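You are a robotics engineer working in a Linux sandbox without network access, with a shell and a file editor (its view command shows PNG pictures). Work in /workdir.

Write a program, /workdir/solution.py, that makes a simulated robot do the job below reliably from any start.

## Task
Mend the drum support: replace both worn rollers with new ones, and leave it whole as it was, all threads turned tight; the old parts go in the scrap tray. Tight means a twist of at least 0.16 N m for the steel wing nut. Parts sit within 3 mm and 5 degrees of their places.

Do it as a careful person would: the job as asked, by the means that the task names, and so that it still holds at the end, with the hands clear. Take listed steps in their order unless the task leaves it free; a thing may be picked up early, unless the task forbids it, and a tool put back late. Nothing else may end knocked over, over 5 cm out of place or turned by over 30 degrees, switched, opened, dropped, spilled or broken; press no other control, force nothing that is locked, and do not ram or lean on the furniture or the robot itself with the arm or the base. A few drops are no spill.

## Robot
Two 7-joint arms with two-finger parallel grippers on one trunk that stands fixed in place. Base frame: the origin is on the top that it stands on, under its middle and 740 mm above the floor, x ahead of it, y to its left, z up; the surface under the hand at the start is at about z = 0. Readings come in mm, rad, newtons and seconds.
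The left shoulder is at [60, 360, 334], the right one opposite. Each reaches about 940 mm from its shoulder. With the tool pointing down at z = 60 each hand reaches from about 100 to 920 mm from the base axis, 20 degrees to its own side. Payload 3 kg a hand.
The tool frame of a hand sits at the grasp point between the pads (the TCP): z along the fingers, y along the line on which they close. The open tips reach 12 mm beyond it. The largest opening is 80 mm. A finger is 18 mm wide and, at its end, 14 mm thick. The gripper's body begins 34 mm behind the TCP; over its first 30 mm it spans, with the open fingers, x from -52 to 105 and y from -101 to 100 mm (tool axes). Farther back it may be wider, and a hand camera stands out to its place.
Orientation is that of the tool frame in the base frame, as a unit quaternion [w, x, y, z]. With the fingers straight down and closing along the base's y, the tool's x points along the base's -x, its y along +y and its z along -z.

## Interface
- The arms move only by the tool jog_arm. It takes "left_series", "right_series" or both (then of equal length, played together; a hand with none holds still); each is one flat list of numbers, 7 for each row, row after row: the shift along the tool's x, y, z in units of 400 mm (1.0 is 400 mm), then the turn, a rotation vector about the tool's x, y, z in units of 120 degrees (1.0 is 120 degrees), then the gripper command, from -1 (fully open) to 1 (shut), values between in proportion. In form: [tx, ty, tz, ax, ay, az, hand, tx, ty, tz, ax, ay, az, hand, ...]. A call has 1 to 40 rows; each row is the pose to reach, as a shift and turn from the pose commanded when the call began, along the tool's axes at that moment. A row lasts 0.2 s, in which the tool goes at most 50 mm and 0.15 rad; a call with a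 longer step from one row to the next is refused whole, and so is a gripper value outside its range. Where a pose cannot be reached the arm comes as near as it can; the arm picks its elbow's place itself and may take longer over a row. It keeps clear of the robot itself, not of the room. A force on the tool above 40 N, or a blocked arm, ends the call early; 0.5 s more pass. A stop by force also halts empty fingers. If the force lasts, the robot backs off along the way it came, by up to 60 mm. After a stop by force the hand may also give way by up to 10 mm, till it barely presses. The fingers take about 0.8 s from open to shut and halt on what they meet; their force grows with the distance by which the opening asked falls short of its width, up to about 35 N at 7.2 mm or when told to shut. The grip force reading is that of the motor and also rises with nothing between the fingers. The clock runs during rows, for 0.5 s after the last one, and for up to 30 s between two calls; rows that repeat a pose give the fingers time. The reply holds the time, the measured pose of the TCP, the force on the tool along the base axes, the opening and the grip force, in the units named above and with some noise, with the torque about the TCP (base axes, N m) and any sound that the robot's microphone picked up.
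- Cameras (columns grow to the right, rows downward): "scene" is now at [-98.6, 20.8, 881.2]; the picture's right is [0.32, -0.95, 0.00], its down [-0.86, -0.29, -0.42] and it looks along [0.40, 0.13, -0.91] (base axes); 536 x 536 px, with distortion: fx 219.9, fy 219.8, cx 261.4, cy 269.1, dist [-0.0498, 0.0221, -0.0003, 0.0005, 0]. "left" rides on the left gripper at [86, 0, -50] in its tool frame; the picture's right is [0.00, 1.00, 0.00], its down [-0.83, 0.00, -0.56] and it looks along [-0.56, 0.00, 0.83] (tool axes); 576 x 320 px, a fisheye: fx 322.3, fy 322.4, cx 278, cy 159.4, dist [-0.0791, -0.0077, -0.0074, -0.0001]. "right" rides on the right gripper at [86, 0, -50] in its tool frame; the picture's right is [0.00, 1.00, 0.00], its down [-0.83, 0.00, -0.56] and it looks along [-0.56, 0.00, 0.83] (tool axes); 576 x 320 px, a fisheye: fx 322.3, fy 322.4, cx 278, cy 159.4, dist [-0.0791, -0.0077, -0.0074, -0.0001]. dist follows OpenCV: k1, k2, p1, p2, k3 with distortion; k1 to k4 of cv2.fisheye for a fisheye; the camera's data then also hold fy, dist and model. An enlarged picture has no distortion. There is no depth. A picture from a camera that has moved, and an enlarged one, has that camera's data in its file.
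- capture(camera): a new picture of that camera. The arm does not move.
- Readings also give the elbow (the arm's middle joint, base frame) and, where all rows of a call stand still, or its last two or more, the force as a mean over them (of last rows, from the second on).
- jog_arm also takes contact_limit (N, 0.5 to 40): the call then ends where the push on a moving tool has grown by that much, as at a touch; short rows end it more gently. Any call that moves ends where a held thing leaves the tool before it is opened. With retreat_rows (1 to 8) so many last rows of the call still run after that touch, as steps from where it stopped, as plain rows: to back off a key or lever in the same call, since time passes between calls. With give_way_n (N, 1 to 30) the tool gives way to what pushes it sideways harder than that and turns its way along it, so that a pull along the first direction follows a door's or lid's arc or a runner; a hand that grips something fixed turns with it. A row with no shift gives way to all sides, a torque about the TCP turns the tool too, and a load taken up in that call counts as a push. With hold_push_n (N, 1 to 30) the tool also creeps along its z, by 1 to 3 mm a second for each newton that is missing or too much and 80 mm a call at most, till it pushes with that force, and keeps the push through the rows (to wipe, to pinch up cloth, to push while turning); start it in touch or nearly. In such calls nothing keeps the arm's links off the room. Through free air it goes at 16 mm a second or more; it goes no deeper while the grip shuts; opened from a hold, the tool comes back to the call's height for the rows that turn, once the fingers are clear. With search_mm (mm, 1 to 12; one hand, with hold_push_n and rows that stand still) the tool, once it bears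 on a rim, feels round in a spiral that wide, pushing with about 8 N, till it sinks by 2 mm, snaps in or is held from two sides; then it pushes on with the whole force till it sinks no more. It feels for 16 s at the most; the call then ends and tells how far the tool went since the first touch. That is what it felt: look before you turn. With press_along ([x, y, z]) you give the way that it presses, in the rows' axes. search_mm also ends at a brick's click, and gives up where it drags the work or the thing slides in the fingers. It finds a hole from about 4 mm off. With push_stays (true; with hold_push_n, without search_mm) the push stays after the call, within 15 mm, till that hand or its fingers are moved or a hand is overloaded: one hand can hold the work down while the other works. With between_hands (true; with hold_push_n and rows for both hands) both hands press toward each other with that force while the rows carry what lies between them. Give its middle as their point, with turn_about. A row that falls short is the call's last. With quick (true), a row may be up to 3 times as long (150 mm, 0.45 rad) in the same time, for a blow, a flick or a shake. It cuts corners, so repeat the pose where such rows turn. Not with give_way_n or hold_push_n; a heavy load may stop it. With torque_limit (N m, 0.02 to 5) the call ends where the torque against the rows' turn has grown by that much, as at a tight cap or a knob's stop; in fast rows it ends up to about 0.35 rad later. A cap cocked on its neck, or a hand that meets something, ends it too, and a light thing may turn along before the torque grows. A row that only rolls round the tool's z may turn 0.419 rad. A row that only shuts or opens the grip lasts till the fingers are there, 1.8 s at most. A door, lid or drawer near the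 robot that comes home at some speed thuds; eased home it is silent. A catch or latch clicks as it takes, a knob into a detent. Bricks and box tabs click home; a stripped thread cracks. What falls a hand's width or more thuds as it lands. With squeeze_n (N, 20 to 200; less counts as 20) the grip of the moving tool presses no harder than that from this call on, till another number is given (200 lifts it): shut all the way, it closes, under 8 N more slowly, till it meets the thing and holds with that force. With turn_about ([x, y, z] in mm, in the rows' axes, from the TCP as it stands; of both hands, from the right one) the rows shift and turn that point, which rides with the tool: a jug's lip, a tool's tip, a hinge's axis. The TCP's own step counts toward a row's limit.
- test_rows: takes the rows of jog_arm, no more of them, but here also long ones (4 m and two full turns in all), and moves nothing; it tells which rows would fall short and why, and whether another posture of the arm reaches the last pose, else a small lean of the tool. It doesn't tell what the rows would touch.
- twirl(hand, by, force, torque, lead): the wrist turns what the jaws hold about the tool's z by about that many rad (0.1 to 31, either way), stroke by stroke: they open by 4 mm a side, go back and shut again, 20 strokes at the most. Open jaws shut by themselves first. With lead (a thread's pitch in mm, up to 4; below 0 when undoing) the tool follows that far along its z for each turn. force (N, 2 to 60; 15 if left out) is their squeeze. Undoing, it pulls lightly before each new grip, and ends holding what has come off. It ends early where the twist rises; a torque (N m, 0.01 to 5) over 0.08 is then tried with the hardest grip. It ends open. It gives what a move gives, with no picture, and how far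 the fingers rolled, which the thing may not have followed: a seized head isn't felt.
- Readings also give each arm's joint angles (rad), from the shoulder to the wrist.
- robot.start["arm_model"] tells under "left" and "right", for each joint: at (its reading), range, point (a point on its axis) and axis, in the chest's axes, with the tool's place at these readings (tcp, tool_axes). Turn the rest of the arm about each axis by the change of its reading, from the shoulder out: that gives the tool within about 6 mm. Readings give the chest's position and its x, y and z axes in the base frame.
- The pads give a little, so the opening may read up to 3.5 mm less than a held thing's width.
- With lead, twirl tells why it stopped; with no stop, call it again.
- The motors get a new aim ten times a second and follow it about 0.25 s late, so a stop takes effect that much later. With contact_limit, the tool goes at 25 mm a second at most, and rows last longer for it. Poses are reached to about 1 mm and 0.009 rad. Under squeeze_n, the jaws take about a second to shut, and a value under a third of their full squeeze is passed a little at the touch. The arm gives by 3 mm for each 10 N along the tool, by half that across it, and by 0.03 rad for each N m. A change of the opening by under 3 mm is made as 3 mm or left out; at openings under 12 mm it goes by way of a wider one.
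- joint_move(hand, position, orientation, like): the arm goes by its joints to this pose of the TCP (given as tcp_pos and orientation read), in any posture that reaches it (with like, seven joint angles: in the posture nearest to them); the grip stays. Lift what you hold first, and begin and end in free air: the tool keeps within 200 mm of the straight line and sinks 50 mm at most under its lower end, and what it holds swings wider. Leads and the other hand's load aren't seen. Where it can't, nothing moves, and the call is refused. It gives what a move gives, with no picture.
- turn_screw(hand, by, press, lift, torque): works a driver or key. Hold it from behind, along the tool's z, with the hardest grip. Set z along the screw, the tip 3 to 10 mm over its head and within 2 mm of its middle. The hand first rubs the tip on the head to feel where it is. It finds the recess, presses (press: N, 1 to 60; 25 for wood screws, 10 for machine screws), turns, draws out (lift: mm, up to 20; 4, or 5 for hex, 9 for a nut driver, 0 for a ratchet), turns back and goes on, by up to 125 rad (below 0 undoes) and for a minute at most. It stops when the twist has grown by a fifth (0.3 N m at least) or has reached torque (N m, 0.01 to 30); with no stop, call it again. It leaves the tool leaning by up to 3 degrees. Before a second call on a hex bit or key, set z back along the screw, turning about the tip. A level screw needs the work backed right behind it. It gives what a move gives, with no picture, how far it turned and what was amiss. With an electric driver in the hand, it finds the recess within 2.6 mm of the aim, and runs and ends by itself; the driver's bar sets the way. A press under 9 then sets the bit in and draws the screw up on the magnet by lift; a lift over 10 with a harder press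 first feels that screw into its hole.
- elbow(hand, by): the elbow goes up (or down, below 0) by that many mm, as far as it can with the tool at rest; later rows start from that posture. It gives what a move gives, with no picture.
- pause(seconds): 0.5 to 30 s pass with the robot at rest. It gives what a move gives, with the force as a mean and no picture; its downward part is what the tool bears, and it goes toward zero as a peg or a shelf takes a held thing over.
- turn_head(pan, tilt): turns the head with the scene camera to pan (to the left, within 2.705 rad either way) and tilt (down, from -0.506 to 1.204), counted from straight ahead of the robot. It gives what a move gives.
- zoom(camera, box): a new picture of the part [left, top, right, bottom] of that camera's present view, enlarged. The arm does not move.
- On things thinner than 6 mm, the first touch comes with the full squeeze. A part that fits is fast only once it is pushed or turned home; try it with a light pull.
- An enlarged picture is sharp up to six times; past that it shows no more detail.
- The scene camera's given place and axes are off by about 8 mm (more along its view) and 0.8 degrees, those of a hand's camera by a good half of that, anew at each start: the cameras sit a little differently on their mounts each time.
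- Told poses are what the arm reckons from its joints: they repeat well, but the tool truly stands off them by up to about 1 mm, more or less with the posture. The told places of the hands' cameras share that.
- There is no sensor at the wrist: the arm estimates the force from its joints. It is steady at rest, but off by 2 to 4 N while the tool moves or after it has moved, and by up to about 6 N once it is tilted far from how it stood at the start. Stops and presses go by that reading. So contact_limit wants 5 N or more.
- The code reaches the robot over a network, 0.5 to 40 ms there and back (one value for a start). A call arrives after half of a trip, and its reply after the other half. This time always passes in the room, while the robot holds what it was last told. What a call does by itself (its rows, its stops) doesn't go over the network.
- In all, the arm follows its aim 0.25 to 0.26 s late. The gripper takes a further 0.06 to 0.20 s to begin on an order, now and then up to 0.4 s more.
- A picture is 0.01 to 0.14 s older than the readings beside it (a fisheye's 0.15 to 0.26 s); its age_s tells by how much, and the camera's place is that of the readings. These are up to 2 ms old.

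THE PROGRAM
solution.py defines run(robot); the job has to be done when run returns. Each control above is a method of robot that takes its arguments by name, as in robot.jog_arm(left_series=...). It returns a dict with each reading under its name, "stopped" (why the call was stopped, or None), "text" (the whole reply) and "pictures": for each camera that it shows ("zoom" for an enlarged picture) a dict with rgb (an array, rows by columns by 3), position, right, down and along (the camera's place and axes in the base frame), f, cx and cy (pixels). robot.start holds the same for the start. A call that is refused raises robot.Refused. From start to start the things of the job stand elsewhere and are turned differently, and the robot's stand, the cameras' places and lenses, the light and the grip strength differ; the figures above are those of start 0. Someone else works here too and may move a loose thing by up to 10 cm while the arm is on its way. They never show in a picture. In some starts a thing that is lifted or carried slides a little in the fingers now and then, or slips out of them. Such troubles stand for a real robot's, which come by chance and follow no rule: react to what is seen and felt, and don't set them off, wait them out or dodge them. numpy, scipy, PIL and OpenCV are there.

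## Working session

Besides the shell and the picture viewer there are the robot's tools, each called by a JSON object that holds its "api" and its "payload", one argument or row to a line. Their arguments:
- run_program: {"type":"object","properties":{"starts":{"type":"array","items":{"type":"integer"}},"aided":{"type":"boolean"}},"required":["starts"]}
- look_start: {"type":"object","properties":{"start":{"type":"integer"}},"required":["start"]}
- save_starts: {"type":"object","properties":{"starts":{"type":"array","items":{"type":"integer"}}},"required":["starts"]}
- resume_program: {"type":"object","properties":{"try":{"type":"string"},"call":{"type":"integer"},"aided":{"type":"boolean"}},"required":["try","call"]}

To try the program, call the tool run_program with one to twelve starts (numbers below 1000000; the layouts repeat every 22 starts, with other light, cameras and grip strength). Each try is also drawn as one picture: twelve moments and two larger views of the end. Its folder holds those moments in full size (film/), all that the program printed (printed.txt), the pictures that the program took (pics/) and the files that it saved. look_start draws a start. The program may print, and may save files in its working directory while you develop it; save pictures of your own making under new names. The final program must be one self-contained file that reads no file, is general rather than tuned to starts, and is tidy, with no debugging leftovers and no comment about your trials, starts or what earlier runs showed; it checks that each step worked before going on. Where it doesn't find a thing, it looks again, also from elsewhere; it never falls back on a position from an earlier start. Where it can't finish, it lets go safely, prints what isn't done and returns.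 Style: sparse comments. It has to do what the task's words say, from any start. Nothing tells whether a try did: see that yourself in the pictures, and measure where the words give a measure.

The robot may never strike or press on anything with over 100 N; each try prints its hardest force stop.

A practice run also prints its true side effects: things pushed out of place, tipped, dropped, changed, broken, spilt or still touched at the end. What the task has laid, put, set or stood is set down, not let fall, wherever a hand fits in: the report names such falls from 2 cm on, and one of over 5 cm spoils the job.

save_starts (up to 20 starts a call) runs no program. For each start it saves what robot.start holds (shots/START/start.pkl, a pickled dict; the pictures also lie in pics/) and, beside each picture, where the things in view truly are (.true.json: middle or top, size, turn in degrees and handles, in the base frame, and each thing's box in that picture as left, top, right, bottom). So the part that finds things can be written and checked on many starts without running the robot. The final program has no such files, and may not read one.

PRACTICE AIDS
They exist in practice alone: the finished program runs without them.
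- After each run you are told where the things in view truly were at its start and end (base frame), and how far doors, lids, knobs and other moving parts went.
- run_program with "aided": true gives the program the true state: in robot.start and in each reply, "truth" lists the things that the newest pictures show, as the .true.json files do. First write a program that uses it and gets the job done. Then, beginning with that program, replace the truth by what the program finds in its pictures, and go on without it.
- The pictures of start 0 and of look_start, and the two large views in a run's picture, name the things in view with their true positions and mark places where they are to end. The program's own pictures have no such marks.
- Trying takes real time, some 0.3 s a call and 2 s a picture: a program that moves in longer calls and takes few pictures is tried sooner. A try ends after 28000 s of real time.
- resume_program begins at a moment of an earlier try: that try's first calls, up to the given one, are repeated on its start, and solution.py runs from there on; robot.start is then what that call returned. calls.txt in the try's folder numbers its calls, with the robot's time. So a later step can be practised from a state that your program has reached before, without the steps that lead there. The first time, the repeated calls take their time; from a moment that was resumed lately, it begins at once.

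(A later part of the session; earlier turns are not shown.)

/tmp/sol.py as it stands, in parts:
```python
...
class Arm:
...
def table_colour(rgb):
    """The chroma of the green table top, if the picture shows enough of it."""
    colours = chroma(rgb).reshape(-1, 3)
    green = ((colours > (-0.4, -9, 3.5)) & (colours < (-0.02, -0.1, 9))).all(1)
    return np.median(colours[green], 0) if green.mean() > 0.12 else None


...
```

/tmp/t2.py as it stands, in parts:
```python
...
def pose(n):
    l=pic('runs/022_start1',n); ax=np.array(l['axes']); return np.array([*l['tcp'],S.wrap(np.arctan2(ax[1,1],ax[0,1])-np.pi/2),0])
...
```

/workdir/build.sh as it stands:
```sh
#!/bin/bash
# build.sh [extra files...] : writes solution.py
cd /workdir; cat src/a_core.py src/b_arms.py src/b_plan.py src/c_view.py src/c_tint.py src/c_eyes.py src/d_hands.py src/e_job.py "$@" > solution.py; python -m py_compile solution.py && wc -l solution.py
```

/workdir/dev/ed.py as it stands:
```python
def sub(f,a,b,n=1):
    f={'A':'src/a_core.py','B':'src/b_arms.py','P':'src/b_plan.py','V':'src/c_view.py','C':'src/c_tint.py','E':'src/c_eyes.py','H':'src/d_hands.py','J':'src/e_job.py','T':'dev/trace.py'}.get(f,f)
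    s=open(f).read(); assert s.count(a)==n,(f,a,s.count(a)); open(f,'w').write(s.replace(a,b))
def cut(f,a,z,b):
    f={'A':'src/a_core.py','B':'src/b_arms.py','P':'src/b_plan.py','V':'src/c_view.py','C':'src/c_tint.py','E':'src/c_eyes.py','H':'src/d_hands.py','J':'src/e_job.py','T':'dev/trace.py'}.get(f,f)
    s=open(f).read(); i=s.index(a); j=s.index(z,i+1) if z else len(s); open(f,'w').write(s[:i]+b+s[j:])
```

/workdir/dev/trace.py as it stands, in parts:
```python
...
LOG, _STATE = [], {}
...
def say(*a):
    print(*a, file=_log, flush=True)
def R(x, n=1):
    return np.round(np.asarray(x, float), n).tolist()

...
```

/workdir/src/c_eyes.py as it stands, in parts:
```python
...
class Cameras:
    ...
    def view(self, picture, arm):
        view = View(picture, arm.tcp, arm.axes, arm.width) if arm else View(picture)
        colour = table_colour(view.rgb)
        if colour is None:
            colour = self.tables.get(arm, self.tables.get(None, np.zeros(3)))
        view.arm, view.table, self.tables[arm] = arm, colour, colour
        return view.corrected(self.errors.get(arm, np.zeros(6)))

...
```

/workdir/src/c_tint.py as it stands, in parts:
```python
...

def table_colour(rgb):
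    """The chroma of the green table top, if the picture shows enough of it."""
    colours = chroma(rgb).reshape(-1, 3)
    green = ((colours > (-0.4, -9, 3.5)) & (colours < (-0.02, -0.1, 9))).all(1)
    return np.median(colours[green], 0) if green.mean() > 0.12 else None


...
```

```bash
cd /workdir && PYTHONPATH=dev python - <<'E'
from ed import *
sub('C','''def table_colour(rgb):
    """The chroma of the green table top, if the picture shows enough of it."""''','''def table_colour(rgb, share=0.02):
    """The chroma of the green table top, if it fills that share of the picture."""''')
sub('C','''green.mean() > 0.12''','''green.mean() > share''')
sub('E','''table_colour(view.rgb)''','''table_colour(view.rgb, 0.02 if view.model else 0.25)''')
E
cat > dev/drops.py <<'E'

# ================================================================ practice: let go of carried parts on purpose
DROP_CHANCE, DROP_MOST, DROP_KINDS = 0.3, 5, None
_play, _drops = Arm.play, []
def _dropping_play(self, poses, openings, **options):
    poses = np.array(poses, float)
    rng = _STATE.setdefault('rng', np.random.default_rng(int(abs(SPY.start['left_tcp_pos'][0]) * 10) + 1))
    part = self.load
    rising = part and poses[-1, 2] > self.pose[2] + 15
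    going = part and np.linalg.norm(poses[-1, :2] - self.pose[:2]) > 60
    if (rising or going) and not options and np.all(np.array(openings) == 0) and len(_drops) < DROP_MOST \
            and (DROP_KINDS is None or part.kind.name in DROP_KINDS) and rng.random() < DROP_CHANCE / 2:
        k = int(rng.integers(max(1, len(poses) // 3), len(poses) + 1)) if rising else int(rng.integers(1, min(len(poses), 6) + 1))
        _drops.append(part)
        wide = min(80, self.width + 8)
        say('  DROP', SPY.n, part.kind.name, R(poses[k - 1], 0))
        self.load = None
        _play(self, [*poses[:k], poses[k - 1]], [0] * (k - 1) + [wide] * 2)
        self.load = part
        jog = self.robot.jog_arm
        self.robot.jog_arm = lambda **kw: dict(jog(**kw), stopped='stopped in row 1: the held thing left the tool')
        try:
            return _play(self, [poses[k - 1]], 0)
        finally:
            del self.robot.jog_arm
    return _play(self, poses, openings, **options)
Arm.play = _dropping_play
E
./build.sh dev/trace.py dev/drops.py
```

```text
2184 solution.py
```

{"api": "run_program", "payload": {
  "starts": [12,13,14,15,16,17],
  "aided": true
}}

```text
start 12: the program ran to its end; ended at 1370 s after 821 calls; force stops 0; side effects: none; picture: runs/028_start12/film.png
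truly, at the start (base frame, mm): new roller middle [616.0, -498.0, 15.0], turned -113.0 degrees; spacer sleeve middle [322.0, -159.0, 67.0], turned -45.0 degrees; new roller middle [462.0, -113.0, 15.0], turned -83.0 degrees; spacer sleeve middle [449.0, -286.0, 67.0], turned -45.0 degrees; tie bar middle [385.0, -223.0, 86.0], turned -45.0 degrees; idler pulley middle [417.0, -191.0, 37.0], turned -45.0 degrees; steel wing nut middle [322.0, -159.0, 92.0], turned -45.0 degrees; steel wing nut middle [449.0, -286.0, 92.0], turned -45.0 degrees; pulley clip middle [417.0, -191.0, 52.0], turned -45.0 degrees; worn roller middle [322.0, -159.0, 43.0], turned -45.0 degrees; worn roller middle [449.0, -286.0, 43.0], turned -45.0 degrees; drum scrap top [129.0, -141.0, 4.0], turned -76.0 degrees; drum support leaflet middle [600.0, 2.0, 133.0], turned -46.0 degrees
truly, at the end (base frame, mm): new roller middle [322.0, -160.0, 43.0], turned -108.0 degrees; spacer sleeve middle [322.0, -159.0, 67.0], turned -1.0 degrees; new roller middle [448.0, -286.0, 43.0], turned -83.0 degrees; spacer sleeve middle [450.0, -286.0, 67.0], turned -7.0 degrees; tie bar middle [386.0, -222.0, 86.0], turned -45.0 degrees; idler pulley middle [417.0, -191.0, 37.0], turned -45.0 degrees; steel wing nut middle [322.0, -159.0, 92.0], turned -46.0 degrees; steel wing nut middle [449.0, -286.0, 92.0], turned -46.0 degrees; pulley clip middle [417.0, -191.0, 52.0], turned -45.0 degrees; worn roller middle [122.0, -106.0, 19.0], turned 129.0 degrees; worn roller middle [138.0, -171.0, 19.0], turned 36.0 degrees; drum scrap top [129.0, -141.0, 4.0], turned -76.0 degrees
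200 Setback: the tie bar slipped out of the right hand
293 Setback: the worn roller slipped out of the right hand
344 Setback: the worn roller slipped out of the left hand
370 Setback: the worn roller is not where it was
399 Setback: the worn roller does not come up: stopped in row 7 (left hand): the held thing left the tool; the commanded pose is now the measured one
453 Setback: the worn roller slipped out of the left hand
611 Setback: the sleeve slipped out of the right hand
819 The drum support is mended.

start 13: the program ran to its end; ended at 688 s after 363 calls; force stops 0; side effects: none; picture: runs/028_start13/film.png
truly, at the start (base frame, mm): new roller middle [342.0, -96.0, 15.0], turned 53.0 degrees; spacer sleeve middle [407.0, 244.0, 67.0], turned -135.0 degrees; new roller middle [154.0, 195.0, 15.0], turned 143.0 degrees; spacer sleeve middle [279.0, 117.0, 67.0], turned -135.0 degrees; tie bar middle [343.0, 180.0, 86.0], turned -135.0 degrees; idler pulley middle [375.0, 148.0, 37.0], turned -135.0 degrees; steel wing nut middle [407.0, 244.0, 92.0], turned -135.0 degrees; steel wing nut middle [279.0, 117.0, 92.0], turned -135.0 degrees; pulley clip middle [375.0, 148.0, 52.0], turned -135.0 degrees; worn roller middle [407.0, 244.0, 43.0], turned -135.0 degrees; worn roller middle [279.0, 117.0, 43.0], turned -135.0 degrees; drum scrap top [471.0, 416.0, 4.0], turned -142.0 degrees; drum support leaflet middle [628.0, -4.0, 133.0], turned -129.0 degrees; scrap tray middle [471.0, 416.0, 18.0], turned -142.0 degrees
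truly, at the end (base frame, mm): new roller middle [342.0, -96.0, 15.0], turned 53.0 degrees; new roller middle [154.0, 195.0, 15.0], turned 143.0 degrees; tie bar middle [343.0, 180.0, 86.0], turned -135.0 degrees; idler pulley middle [375.0, 148.0, 37.0], turned -135.0 degrees; steel wing nut middle [552.0, 272.0, 11.0], turned 142.0 degrees; steel wing nut middle [201.0, -93.0, 8.0], turned 134.0 degrees; pulley clip middle [375.0, 148.0, 52.0], turned -135.0 degrees; worn roller middle [407.0, 244.0, 43.0], turned -135.0 degrees; worn roller middle [279.0, 117.0, 43.0], turned -135.0 degrees; drum scrap top [471.0, 416.0, 4.0], turned -142.0 degrees
185 Setback: the wing nut slipped out of the left hand
220 Setback: the wing nut slipped out of the left hand
360 Setback: the wing nut slipped out of the left hand
361 Stopped: the left arm fell short of a pose.
361 Not done: find the wing nut; take off the tie bar; take off the sleeve; take off the sleeve; take off the worn roller; take off the worn roller; put the worn roller in the scrap tray; put the worn roller in the scrap tray; fit the new roller; fit the new roller; fit the sleeve; fit the sleeve; fit the tie bar; fit the wing nut; fit the wing nut; check the work

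start 14: the program ran to its end; ended at 65 s after 36 calls; force stops 0; side effects: none; picture: runs/028_start14/film.png
truly, at the start (base frame, mm): new roller middle [173.0, 204.0, 15.0], turned -4.0 degrees; spacer sleeve middle [315.0, 360.0, 67.0], turned -90.0 degrees; new roller middle [405.0, -191.0, 15.0], turned 85.0 degrees; spacer sleeve middle [315.0, 180.0, 67.0], turned -90.0 degrees; tie bar middle [315.0, 270.0, 86.0], turned -90.0 degrees; idler pulley middle [360.0, 270.0, 37.0], turned -90.0 degrees; steel wing nut middle [315.0, 360.0, 92.0], turned -90.0 degrees; steel wing nut middle [315.0, 180.0, 92.0], turned -90.0 degrees; pulley clip middle [360.0, 270.0, 52.0], turned -90.0 degrees; worn roller middle [315.0, 360.0, 43.0], turned -90.0 degrees; worn roller middle [315.0, 180.0, 43.0], turned -90.0 degrees; drum scrap top [437.0, 561.0, 4.0], turned -81.0 degrees; drum support leaflet middle [609.0, 195.0, 133.0], turned -97.0 degrees; scrap tray middle [437.0, 561.0, 18.0], turned -81.0 degrees
truly, at the end (base frame, mm): new roller middle [173.0, 204.0, 15.0], turned -4.0 degrees; spacer sleeve middle [315.0, 360.0, 67.0], turned -90.0 degrees; new roller middle [405.0, -191.0, 15.0], turned 85.0 degrees; tie bar middle [315.0, 270.0, 86.0], turned -90.0 degrees; idler pulley middle [360.0, 270.0, 37.0], turned -90.0 degrees; steel wing nut middle [315.0, 360.0, 92.0], turned -90.0 degrees; steel wing nut middle [315.0, 180.0, 92.0], turned -90.0 degrees; pulley clip middle [360.0, 270.0, 52.0], turned -90.0 degrees; worn roller middle [315.0, 360.0, 43.0], turned -90.0 degrees; worn roller middle [315.0, 180.0, 43.0], turned -90.0 degrees; drum scrap top [437.0, 561.0, 4.0], turned -81.0 degrees; scrap tray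 middle [437.0, 561.0, 18.0], turned -81.0 degrees; drum support leaflet middle [609.0, 195.0, 133.0], turned -97.0 degrees
35 Stopped: the right hand's camera does not make out the support.
35 Not done: the whole job
36 While withdrawing: the right arm finds no way to its next place

start 15: the program ran to its end; ended at 1251 s after 712 calls; force stops 0; side effects: none; picture: runs/028_start15/film.png
truly, at the start (base frame, mm): new roller middle [147.0, 19.0, 15.0], turned -137.0 degrees; spacer sleeve middle [407.0, 244.0, 67.0], turned -135.0 degrees; new roller middle [187.0, 236.0, 15.0], turned 124.0 degrees; spacer sleeve middle [279.0, 117.0, 67.0], turned -135.0 degrees; tie bar middle [343.0, 180.0, 86.0], turned -135.0 degrees; idler pulley middle [375.0, 148.0, 37.0], turned -135.0 degrees; steel wing nut middle [407.0, 244.0, 92.0], turned -135.0 degrees; steel wing nut middle [279.0, 117.0, 92.0], turned -135.0 degrees; pulley clip middle [375.0, 148.0, 52.0], turned -135.0 degrees; worn roller middle [407.0, 244.0, 43.0], turned -135.0 degrees; worn roller middle [279.0, 117.0, 43.0], turned -135.0 degrees; drum scrap top [578.0, 401.0, 4.0], turned -126.0 degrees; drum support leaflet middle [582.0, 46.0, 133.0], turned -119.0 degrees; scrap tray middle [578.0, 401.0, 18.0], turned -126.0 degrees
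truly, at the end (base frame, mm): new roller middle [407.0, 243.0, 43.0], turned -137.0 degrees; spacer sleeve middle [406.0, 244.0, 67.0], turned -150.0 degrees; new roller middle [280.0, 117.0, 43.0], turned 124.0 degrees; tie bar middle [343.0, 181.0, 86.0], turned -135.0 degrees; idler pulley middle [375.0, 148.0, 37.0], turned -135.0 degrees; steel wing nut middle [407.0, 244.0, 92.0], turned -136.0 degrees; steel wing nut middle [279.0, 117.0, 92.0], turned -136.0 degrees; pulley clip middle [375.0, 148.0, 52.0], turned -135.0 degrees; worn roller middle [559.0, 373.0, 19.0], turned -140.0 degrees; worn roller middle [598.0, 428.0, 19.0], turned -1.0 degrees; drum scrap top [578.0, 401.0, 4.0], turned -126.0 degrees
243 Setback: the worn roller slipped out of the left hand
394 Setback: the sleeve slipped out of the left hand
429 Setback: the sleeve slipped out of the left hand
466 Setback: the sleeve slipped out of the left hand
536 Setback: the wing nut slipped out of the left hand
710 The drum support is mended.

start 16: the program ran to its end; ended at 403 s after 259 calls; force stops 0; side effects: none; picture: runs/028_start16/film.png
truly, at the start (base frame, mm): new roller middle [234.0, -21.0, 15.0], turned 103.0 degrees; spacer sleeve middle [407.0, 244.0, 67.0], turned -135.0 degrees; new roller middle [131.0, 102.0, 15.0], turned -25.0 degrees; spacer sleeve middle [279.0, 117.0, 67.0], turned -135.0 degrees; tie bar middle [343.0, 180.0, 86.0], turned -135.0 degrees; idler pulley middle [375.0, 148.0, 37.0], turned -135.0 degrees; steel wing nut middle [407.0, 244.0, 92.0], turned -135.0 degrees; steel wing nut middle [279.0, 117.0, 92.0], turned -135.0 degrees; pulley clip middle [375.0, 148.0, 52.0], turned -135.0 degrees; worn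 roller middle [407.0, 244.0, 43.0], turned -135.0 degrees; worn roller middle [279.0, 117.0, 43.0], turned -135.0 degrees; drum scrap top [483.0, 476.0, 4.0], turned -167.0 degrees; drum support leaflet middle [619.0, 40.0, 133.0], turned -129.0 degrees; scrap tray middle [483.0, 476.0, 18.0], turned -167.0 degrees
truly, at the end (base frame, mm): new roller middle [234.0, -21.0, 15.0], turned 103.0 degrees; spacer sleeve middle [407.0, 244.0, 67.0], turned -135.0 degrees; new roller middle [131.0, 102.0, 15.0], turned -25.0 degrees; spacer sleeve middle [279.0, 117.0, 67.0], turned -135.0 degrees; tie bar middle [343.0, 180.0, 86.0], turned -135.0 degrees; idler pulley middle [375.0, 148.0, 37.0], turned -135.0 degrees; steel wing nut middle [520.0, 337.0, 11.0], turned -122.0 degrees; steel wing nut middle [279.0, 117.0, 101.0], turned -68.0 degrees; pulley clip middle [375.0, 148.0, 52.0], turned -135.0 degrees; worn roller middle [407.0, 244.0, 43.0], turned -135.0 degrees; worn roller middle [279.0, 117.0, 43.0], turned -135.0 degrees; drum scrap top [483.0, 476.0, 4.0], turned -167.0 degrees; drum support leaflet middle [619.0, 40.0, 133.0], turned -129.0 degrees; scrap tray middle [483.0, 476.0, 18.0], turned -167.0 degrees
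182 Setback: the wing nut slipped out of the left hand
212 Setback: the wing nut is not safe in the hand: it has turned in the jaws
223 Setback: the left arm refused a move: row 1 steps farther than a row can; nothing moved
226 Setback: the left arm refused a move: row 1 steps farther than a row can; nothing moved
229 Setback: the left arm refused a move: row 1 steps farther than a row can; nothing moved
232 Setback: the left arm refused a move: row 1 steps farther than a row can; nothing moved
235 Setback: the left arm refused a move: row 1 steps farther than a row can; nothing moved
238 Setback: the left arm refused a move: row 1 steps farther than a row can; nothing moved
241 Setback: the left arm refused a move: row 1 steps farther than a row can; nothing moved
244 Setback: the left arm refused a move: row 1 steps farther than a row can; nothing moved
247 Setback: the left arm refused a move: row 1 steps farther than a row can; nothing moved
250 Setback: the left arm refused a move: row 1 steps farther than a row can; nothing moved
253 Setback: the left arm refused a move: row 1 steps farther than a row can; nothing moved
256 Setback: the left arm refused a move: row 1 steps farther than a row can; nothing moved
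256 Stopped: too much has gone wrong.
256 Not done: find the wing nut; take off the wing nut; take off the tie bar; take off the sleeve; take off the sleeve; take off the worn roller; take off the worn roller; put the worn roller in the scrap tray; put the worn roller in the scrap tray; fit the new roller; fit the new roller; fit the sleeve; fit the sleeve; fit the tie bar; fit the wing nut; fit the wing nut; check the work
259 While withdrawing: the left arm refused a move: row 1 steps farther than a row can; nothing moved

start 17: the program ran to its end; ended at 759 s after 450 calls; force stops 0; side effects: none; picture: runs/028_start17/film.png
truly, at the start (base frame, mm): new roller middle [224.0, 232.0, 15.0], turned -91.0 degrees; spacer sleeve middle [407.0, 244.0, 67.0], turned -135.0 degrees; new roller middle [238.0, 18.0, 15.0], turned -45.0 degrees; spacer sleeve middle [279.0, 117.0, 67.0], turned -135.0 degrees; tie bar middle [343.0, 180.0, 86.0], turned -135.0 degrees; idler pulley middle [375.0, 148.0, 37.0], turned -135.0 degrees; steel wing nut middle [407.0, 244.0, 92.0], turned -135.0 degrees; steel wing nut middle [279.0, 117.0, 92.0], turned -135.0 degrees; pulley clip middle [375.0, 148.0, 52.0], turned -135.0 degrees; worn roller middle [407.0, 244.0, 43.0], turned -135.0 degrees; worn roller middle [279.0, 117.0, 43.0], turned -135.0 degrees; drum scrap top [652.0, 353.0, 4.0], turned -151.0 degrees; drum support leaflet middle [519.0, -9.0, 133.0], turned -135.0 degrees
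truly, at the end (base frame, mm): new roller middle [279.0, 117.0, 43.0], turned -91.0 degrees; spacer sleeve middle [407.0, 244.0, 67.0], turned -136.0 degrees; new roller middle [406.0, 245.0, 43.0], turned -180.0 degrees; spacer sleeve middle [476.0, 257.0, 9.0], turned 127.0 degrees; tie bar middle [377.0, 311.0, 10.0], turned -137.0 degrees; idler pulley middle [375.0, 148.0, 37.0], turned -135.0 degrees; steel wing nut middle [393.0, 385.0, 11.0], turned -143.0 degrees; steel wing nut middle [471.0, 351.0, 11.0], turned -8.0 degrees; pulley clip middle [375.0, 148.0, 52.0], turned -135.0 degrees; worn roller middle [622.0, 336.0, 19.0], turned -5.0 degrees; worn roller middle [677.0, 367.0, 19.0], turned 20.0 degrees; drum scrap top [653.0, 353.0, 4.0], turned -151.0 degrees
200 Setback: the tie bar slipped out of the left hand
335 Setback: the new roller slipped out of the left hand
427 Setback: the sleeve slipped out of the left hand
448 Stopped: no hand can get at the sleeve.
448 Not done: fit the sleeve; fit the tie bar; fit the wing nut; fit the wing nut; check the work
```

```bash
cd /workdir && ls && cat build.sh && wc -l src/*.py && python dev/rep.py 028
```

```text
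__pycache__
build.sh
dev
dev_cam.py
mont.py
pics
runs
shots
solution.py
src
src_v1
src_v2
start0
tools_layouts.py
#!/bin/bash
# build.sh [extra files...] : writes solution.py
cd /workdir; cat src/a_core.py src/b_arms.py src/b_plan.py src/c_view.py src/c_tint.py src/c_eyes.py src/d_hands.py src/e_job.py "$@" > solution.py; python -m py_compile solution.py && wc -l solution.py
   398 src/a_core.py
   189 src/b_arms.py
   225 src/b_plan.py
   361 src/c_eyes.py
   150 src/c_tint.py
   244 src/c_view.py
   333 src/d_hands.py
   173 src/e_job.py
  2073 total
== runs/028_start12 {'cal': 0.71, 'tray': 0.68, 'spot': 0.52, 'held': 0.53, 'whole': 0.49} 
    DROP 198 tie bar [385.0, -222.0, 119.0, 2.0, 0.0]
    200 Setback: the tie bar slipped out of the right hand
    201 Next: find the tie bar
    inspect 224 True [384.6, -221.9, 70.5] tilt 180 err [-0.4, 1.1, -15.5] true tilt 0 post None
    224 Next: stand the tie bar on the table
    lower 237 -3.8
    inspect 251 True [666.9, -381.5, 10.0] tilt 0 err [-0.1, 0.5, 0.0] true tilt 0 post None
    DROP 291 worn roller [299.0, -64.0, 135.0, -0.0, 1.0]
    SOUND 292 heard: thud
    293 Setback: the worn roller slipped out of the right hand
    293 Next: find the worn roller
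    inspect 314 True [277.5, -69.5, 15.0] tilt 0 err [-0.5, 0.5, 0.0] true tilt 0 post None
    DROP 342 worn roller [228.0, -107.0, 135.0, -1.0, 0.0]
    SOUND 343 heard: thud
    344 Setback: the worn roller slipped out of the left hand
    344 Next: find the worn roller
    inspect 364 True [233.6, -104.5, 15.0] tilt 0 err [0.6, 0.5, 0.0] true tilt 0 post None
    spot 370 False 0.15 0.0 [233.7, -104.4, 15.0] tilt 0 err [-4.3, -48.4, 0.0] true tilt 0
    370 Setback: the worn roller is not where it was
    371 Next: find the worn roller
    inspect 390 True [238.8, -55.6, 15.0] tilt 0 err [0.8, 0.4, 0.0] true tilt 0 post None
    stop 399 stopped in row 7 (left hand): the held thing left the tool; the commanded pose is now the measured one
    399 Setback: the worn roller does not come up: stopped in row 7 (left hand): the held thing left the tool; the commanded pose is now the measured one
    400 Next: find the worn roller
    inspect 419 True [222.3, 6.0, 23.4] tilt 30 err [1.3, -0.0, 0.4] true tilt 150 post None
    419 Next: stand the worn roller on the table
    inspect 443 True [281.5, -320.6, 15.0] tilt 0 post None
    stop 453 stopped in row 8 (left hand): the held thing left the tool; the commanded pose is now the measured one
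    453 Setback: the worn roller slipped out of the left hand
    454 Next: find the worn roller
    inspect 474 True [277.5, -196.6, 24.2] tilt 33 err [0.5, 0.4, 0.2] true tilt 147 post None
    474 Next: stand the worn roller on the table
    inspect 506 True [263.7, -272.3, 15.0] tilt 0 err [0.7, 0.7, 0.0] true tilt 180 post None
    DROP 609 sleeve [442.0, -447.0, 135.0, 0.0, 0.0]
    SOUND 610 heard: thud
    611 Setback: the sleeve slipped out of the right hand
    611 Next: find the sleeve
    inspect 635 True [390.9, -503.6, 9.0] tilt 0 err [-0.1, 0.4, 0.0] true tilt 0 post None
== runs/028_start13 {'cal': 0.68, 'tray': 0.62} 
    DROP 183 wing nut [269.0, 83.0, 145.0, -1.0, 0.0]
    185 Setback: the wing nut slipped out of the left hand
    185 Next: find the wing nut
    inspect 210 True [381.9, 74.0, 10.8] tilt 90 err [-0.1, -1.0, 0.8] true tilt 90 post None
    210 Next: stand the wing nut on the table
    DROP 218 wing nut [363.0, 54.0, 135.0, -1.0, 1.0]
    SOUND 219 heard: thud
    220 Setback: the wing nut slipped out of the left hand
    220 Next: find the wing nut
    inspect 241 True [486.5, 24.8, 8.6] tilt 127 err [0.5, -0.2, 0.6] true tilt 127 post None
    241 Next: stand the wing nut on the table
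    inspect 270 True [214.4, -82.1, 8.5] tilt 127 err [0.4, -1.1, 0.5] true tilt 127 post None
    270 Next: stand the wing nut on the table
    inspect 297 True [202.7, -91.9, 8.2] tilt 128 err [0.7, -0.9, 0.2] true tilt 127 post None
    297 Next: stand the wing nut on the table
    inspect 324 True [202.7, -93.0, 8.4] tilt 127 err [0.7, -1.0, 0.4] true tilt 127 post None
    324 Next: stand the wing nut on the table
    inspect 351 True [201.9, -92.6, 8.3] tilt 128 err [-0.1, -0.6, 0.3] true tilt 127 post None
    351 Next: stand the wing nut on the table
    DROP 358 wing nut [197.0, -97.0, 120.0, -2.0, 1.0]
    SOUND 359 heard: thud
    360 Setback: the wing nut slipped out of the left hand
    361 Stopped: the left arm fell short of a pose.
    361 Not done: find the wing nut; take off the tie bar; take off the sleeve; take off the sleeve; take off the worn roller; take off the worn roller; put the worn roller i
== runs/028_start14 {} 
    test 10 right hand would fall short: row 4 (row 4: the arm would meet the other arm; short by 3.0 mm and 0.0 rad; no clear posture reaches the last pose from here; it d
    test 11 right hand would fall short: row 4 (row 4: the arm would meet the other arm; short by 3.0 mm and 0.0 rad; no clear posture reaches the last pose from here; it d
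    35 Stopped: the right hand's camera does not make out the support.
    35 Not done: the whole job
    36 While withdrawing: the right arm finds no way to its next place
== runs/028_start15 {'cal': 0.72, 'tray': 0.58, 'spot': 0.57, 'held': 0.48, 'whole': 0.54} 
    DROP 241 worn roller [388.0, 179.0, 135.0, -0.0, 1.0]
    SOUND 242 heard: thud
    243 Setback: the worn roller slipped out of the left hand
    243 Next: find the worn roller
    inspect 264 True [399.6, 204.1, 33.0] tilt 0 err [-0.4, 1.1, 0.0] true tilt 0 post None
    264 Next: stand the worn roller on the table
    DROP 392 sleeve [458.0, 448.0, 45.0, -0.0, 0.0]
    394 Setback: the sleeve slipped out of the left hand
    395 Next: find the sleeve
    inspect 417 True [457.8, 439.4, 9.0] tilt 0 err [-1.2, 0.4, 0.0] true tilt 0 post None
    DROP 427 sleeve [360.0, 264.0, 135.0, -1.0, 0.0]
    SOUND 428 heard: thud
    429 Setback: the sleeve slipped out of the left hand
    429 Next: find the sleeve
    inspect 452 True [365.0, 314.7, 9.8] tilt 90 err [-1.0, 0.7, -0.2] true tilt 90 post None
    452 Next: stand the sleeve on the table
    DROP 464 sleeve [207.0, 58.0, 138.0, -2.0, 0.0]
    SOUND 465 heard: thud
    466 Setback: the sleeve slipped out of the left hand
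    466 Next: find the sleeve
    inspect 489 True [276.0, 11.9, 9.0] tilt 0 err [-1.0, 0.9, 0.0] true tilt 180 post None
    DROP 534 wing nut [391.0, 385.0, 55.0, 1.0, 0.0]
    536 Setback: the wing nut slipped out of the left hand
    537 Next: find the wing nut
    inspect 561 True [389.6, 385.6, 11.0] tilt 0 err [-1.4, 0.6, -0.0] true tilt 0 post None
== runs/028_start16 {'cal': 0.7, 'tray': 0.65} 
    DROP 180 wing nut [280.0, 118.0, 132.0, -1.0, 0.0]
    182 Setback: the wing nut slipped out of the left hand
    182 Next: find the wing nut
    inspect 205 True [279.5, 118.1, 101.3] tilt 0 err [0.5, 1.1, 0.3] true tilt 0 post 1
    212 Setback: the wing nut is not safe in the hand: it has turned in the jaws
    lower 213 89.7
    216 Next: find the wing nut
    REFUSED 223 jog_arm row 1 steps farther than a row can; nothing moved
    223 Setback: the left arm refused a move: row 1 steps farther than a row can; nothing moved
    223 Next: find the wing nut
    REFUSED 226 jog_arm row 1 steps farther than a row can; nothing moved
    226 Setback: the left arm refused a move: row 1 steps farther than a row can; nothing moved
    226 Next: find the wing nut
    REFUSED 229 jog_arm row 1 steps farther than a row can; nothing moved
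    229 Setback: the left arm refused a move: row 1 steps farther than a row can; nothing moved
    229 Next: find the wing nut
    REFUSED 232 jog_arm row 1 steps farther than a row can; nothing moved
    232 Setback: the left arm refused a move: row 1 steps farther than a row can; nothing moved
    232 Next: find the wing nut
    REFUSED 235 jog_arm row 1 steps farther than a row can; nothing moved
    235 Setback: the left arm refused a move: row 1 steps farther than a row can; nothing moved
    235 Next: find the wing nut
    REFUSED 238 jog_arm row 1 steps farther than a row can; nothing moved
    238 Setback: the left arm refused a move: row 1 steps farther than a row can; nothing moved
    238 Next: find the wing nut
    REFUSED 241 jog_arm row 1 steps farther than a row can; nothing moved
    241 Setback: the left arm refused a move: row 1 steps farther than a row can; nothing moved
    241 Next: find the wing nut
    REFUSED 244 jog_arm row 1 steps farther than a row can; nothing moved
    244 Setback: the left arm refused a move: row 1 steps farther than a row can; nothing moved
    244 Next: find the wing nut
    REFUSED 247 jog_arm row 1 steps farther than a row can; nothing moved
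    247 Setback: the left arm refused a move: row 1 steps farther than a row can; nothing moved
    247 Next: find the wing nut
    REFUSED 250 jog_arm row 1 steps farther than a row can; nothing moved
    250 Setback: the left arm refused a move: row 1 steps farther than a row can; nothing moved
    250 Next: find the wing nut
    REFUSED 253 jog_arm row 1 steps farther than a row can; nothing moved
    253 Setback: the left arm refused a move: row 1 steps farther than a row can; nothing moved
    253 Next: find the wing nut
    REFUSED 256 jog_arm row 1 steps farther than a row can; nothing moved
    256 Setback: the left arm refused a move: row 1 steps farther than a row can; nothing moved
    256 Stopped: too much has gone wrong.
    256 Not done: find the wing nut; take off the wing nut; take off the tie bar; take off the sleeve; take off the sleeve; take off the worn roller; take off the worn roller
    REFUSED 259 jog_arm row 1 steps farther than a row can; nothing moved
    259 While withdrawing: the left arm refused a move: row 1 steps farther than a row can; nothing moved
== runs/028_start17 {'cal': 0.7, 'tray': 0.65, 'spot': 0.68, 'held': 0.66} 
    DROP 198 tie bar [378.0, 315.0, 141.0, 1.0, 0.0]
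    SOUND 199 heard: thud
    200 Setback: the tie bar slipped out of the left hand
    200 Next: find the tie bar
    inspect 225 True [376.3, 311.8, 10.0] tilt 0 err [-0.7, 0.8, 0.0] true tilt 0 post None
    DROP 333 new roller [236.0, 18.0, 135.0, -2.0, 1.0]
    335 Setback: the new roller slipped out of the left hand
    335 Next: find the new roller
    inspect 356 True [276.9, 3.5, 15.0] tilt 0 err [-0.1, 0.5, 0.0] true tilt 180 post None
    DROP 425 sleeve [465.0, 251.0, 135.0, -3.0, 0.0]
    SOUND 426 heard: thud
    427 Setback: the sleeve slipped out of the left hand
    427 Next: find the sleeve
    inspect 448 True [475.7, 257.6, 9.0] tilt 0 err [-0.3, 0.6, 0.0] true tilt 0 post None
    448 Stopped: no hand can get at the sleeve.
    448 Not done: fit the sleeve; fit the tie bar; fit the wing nut; fit the wing nut; check the work
```

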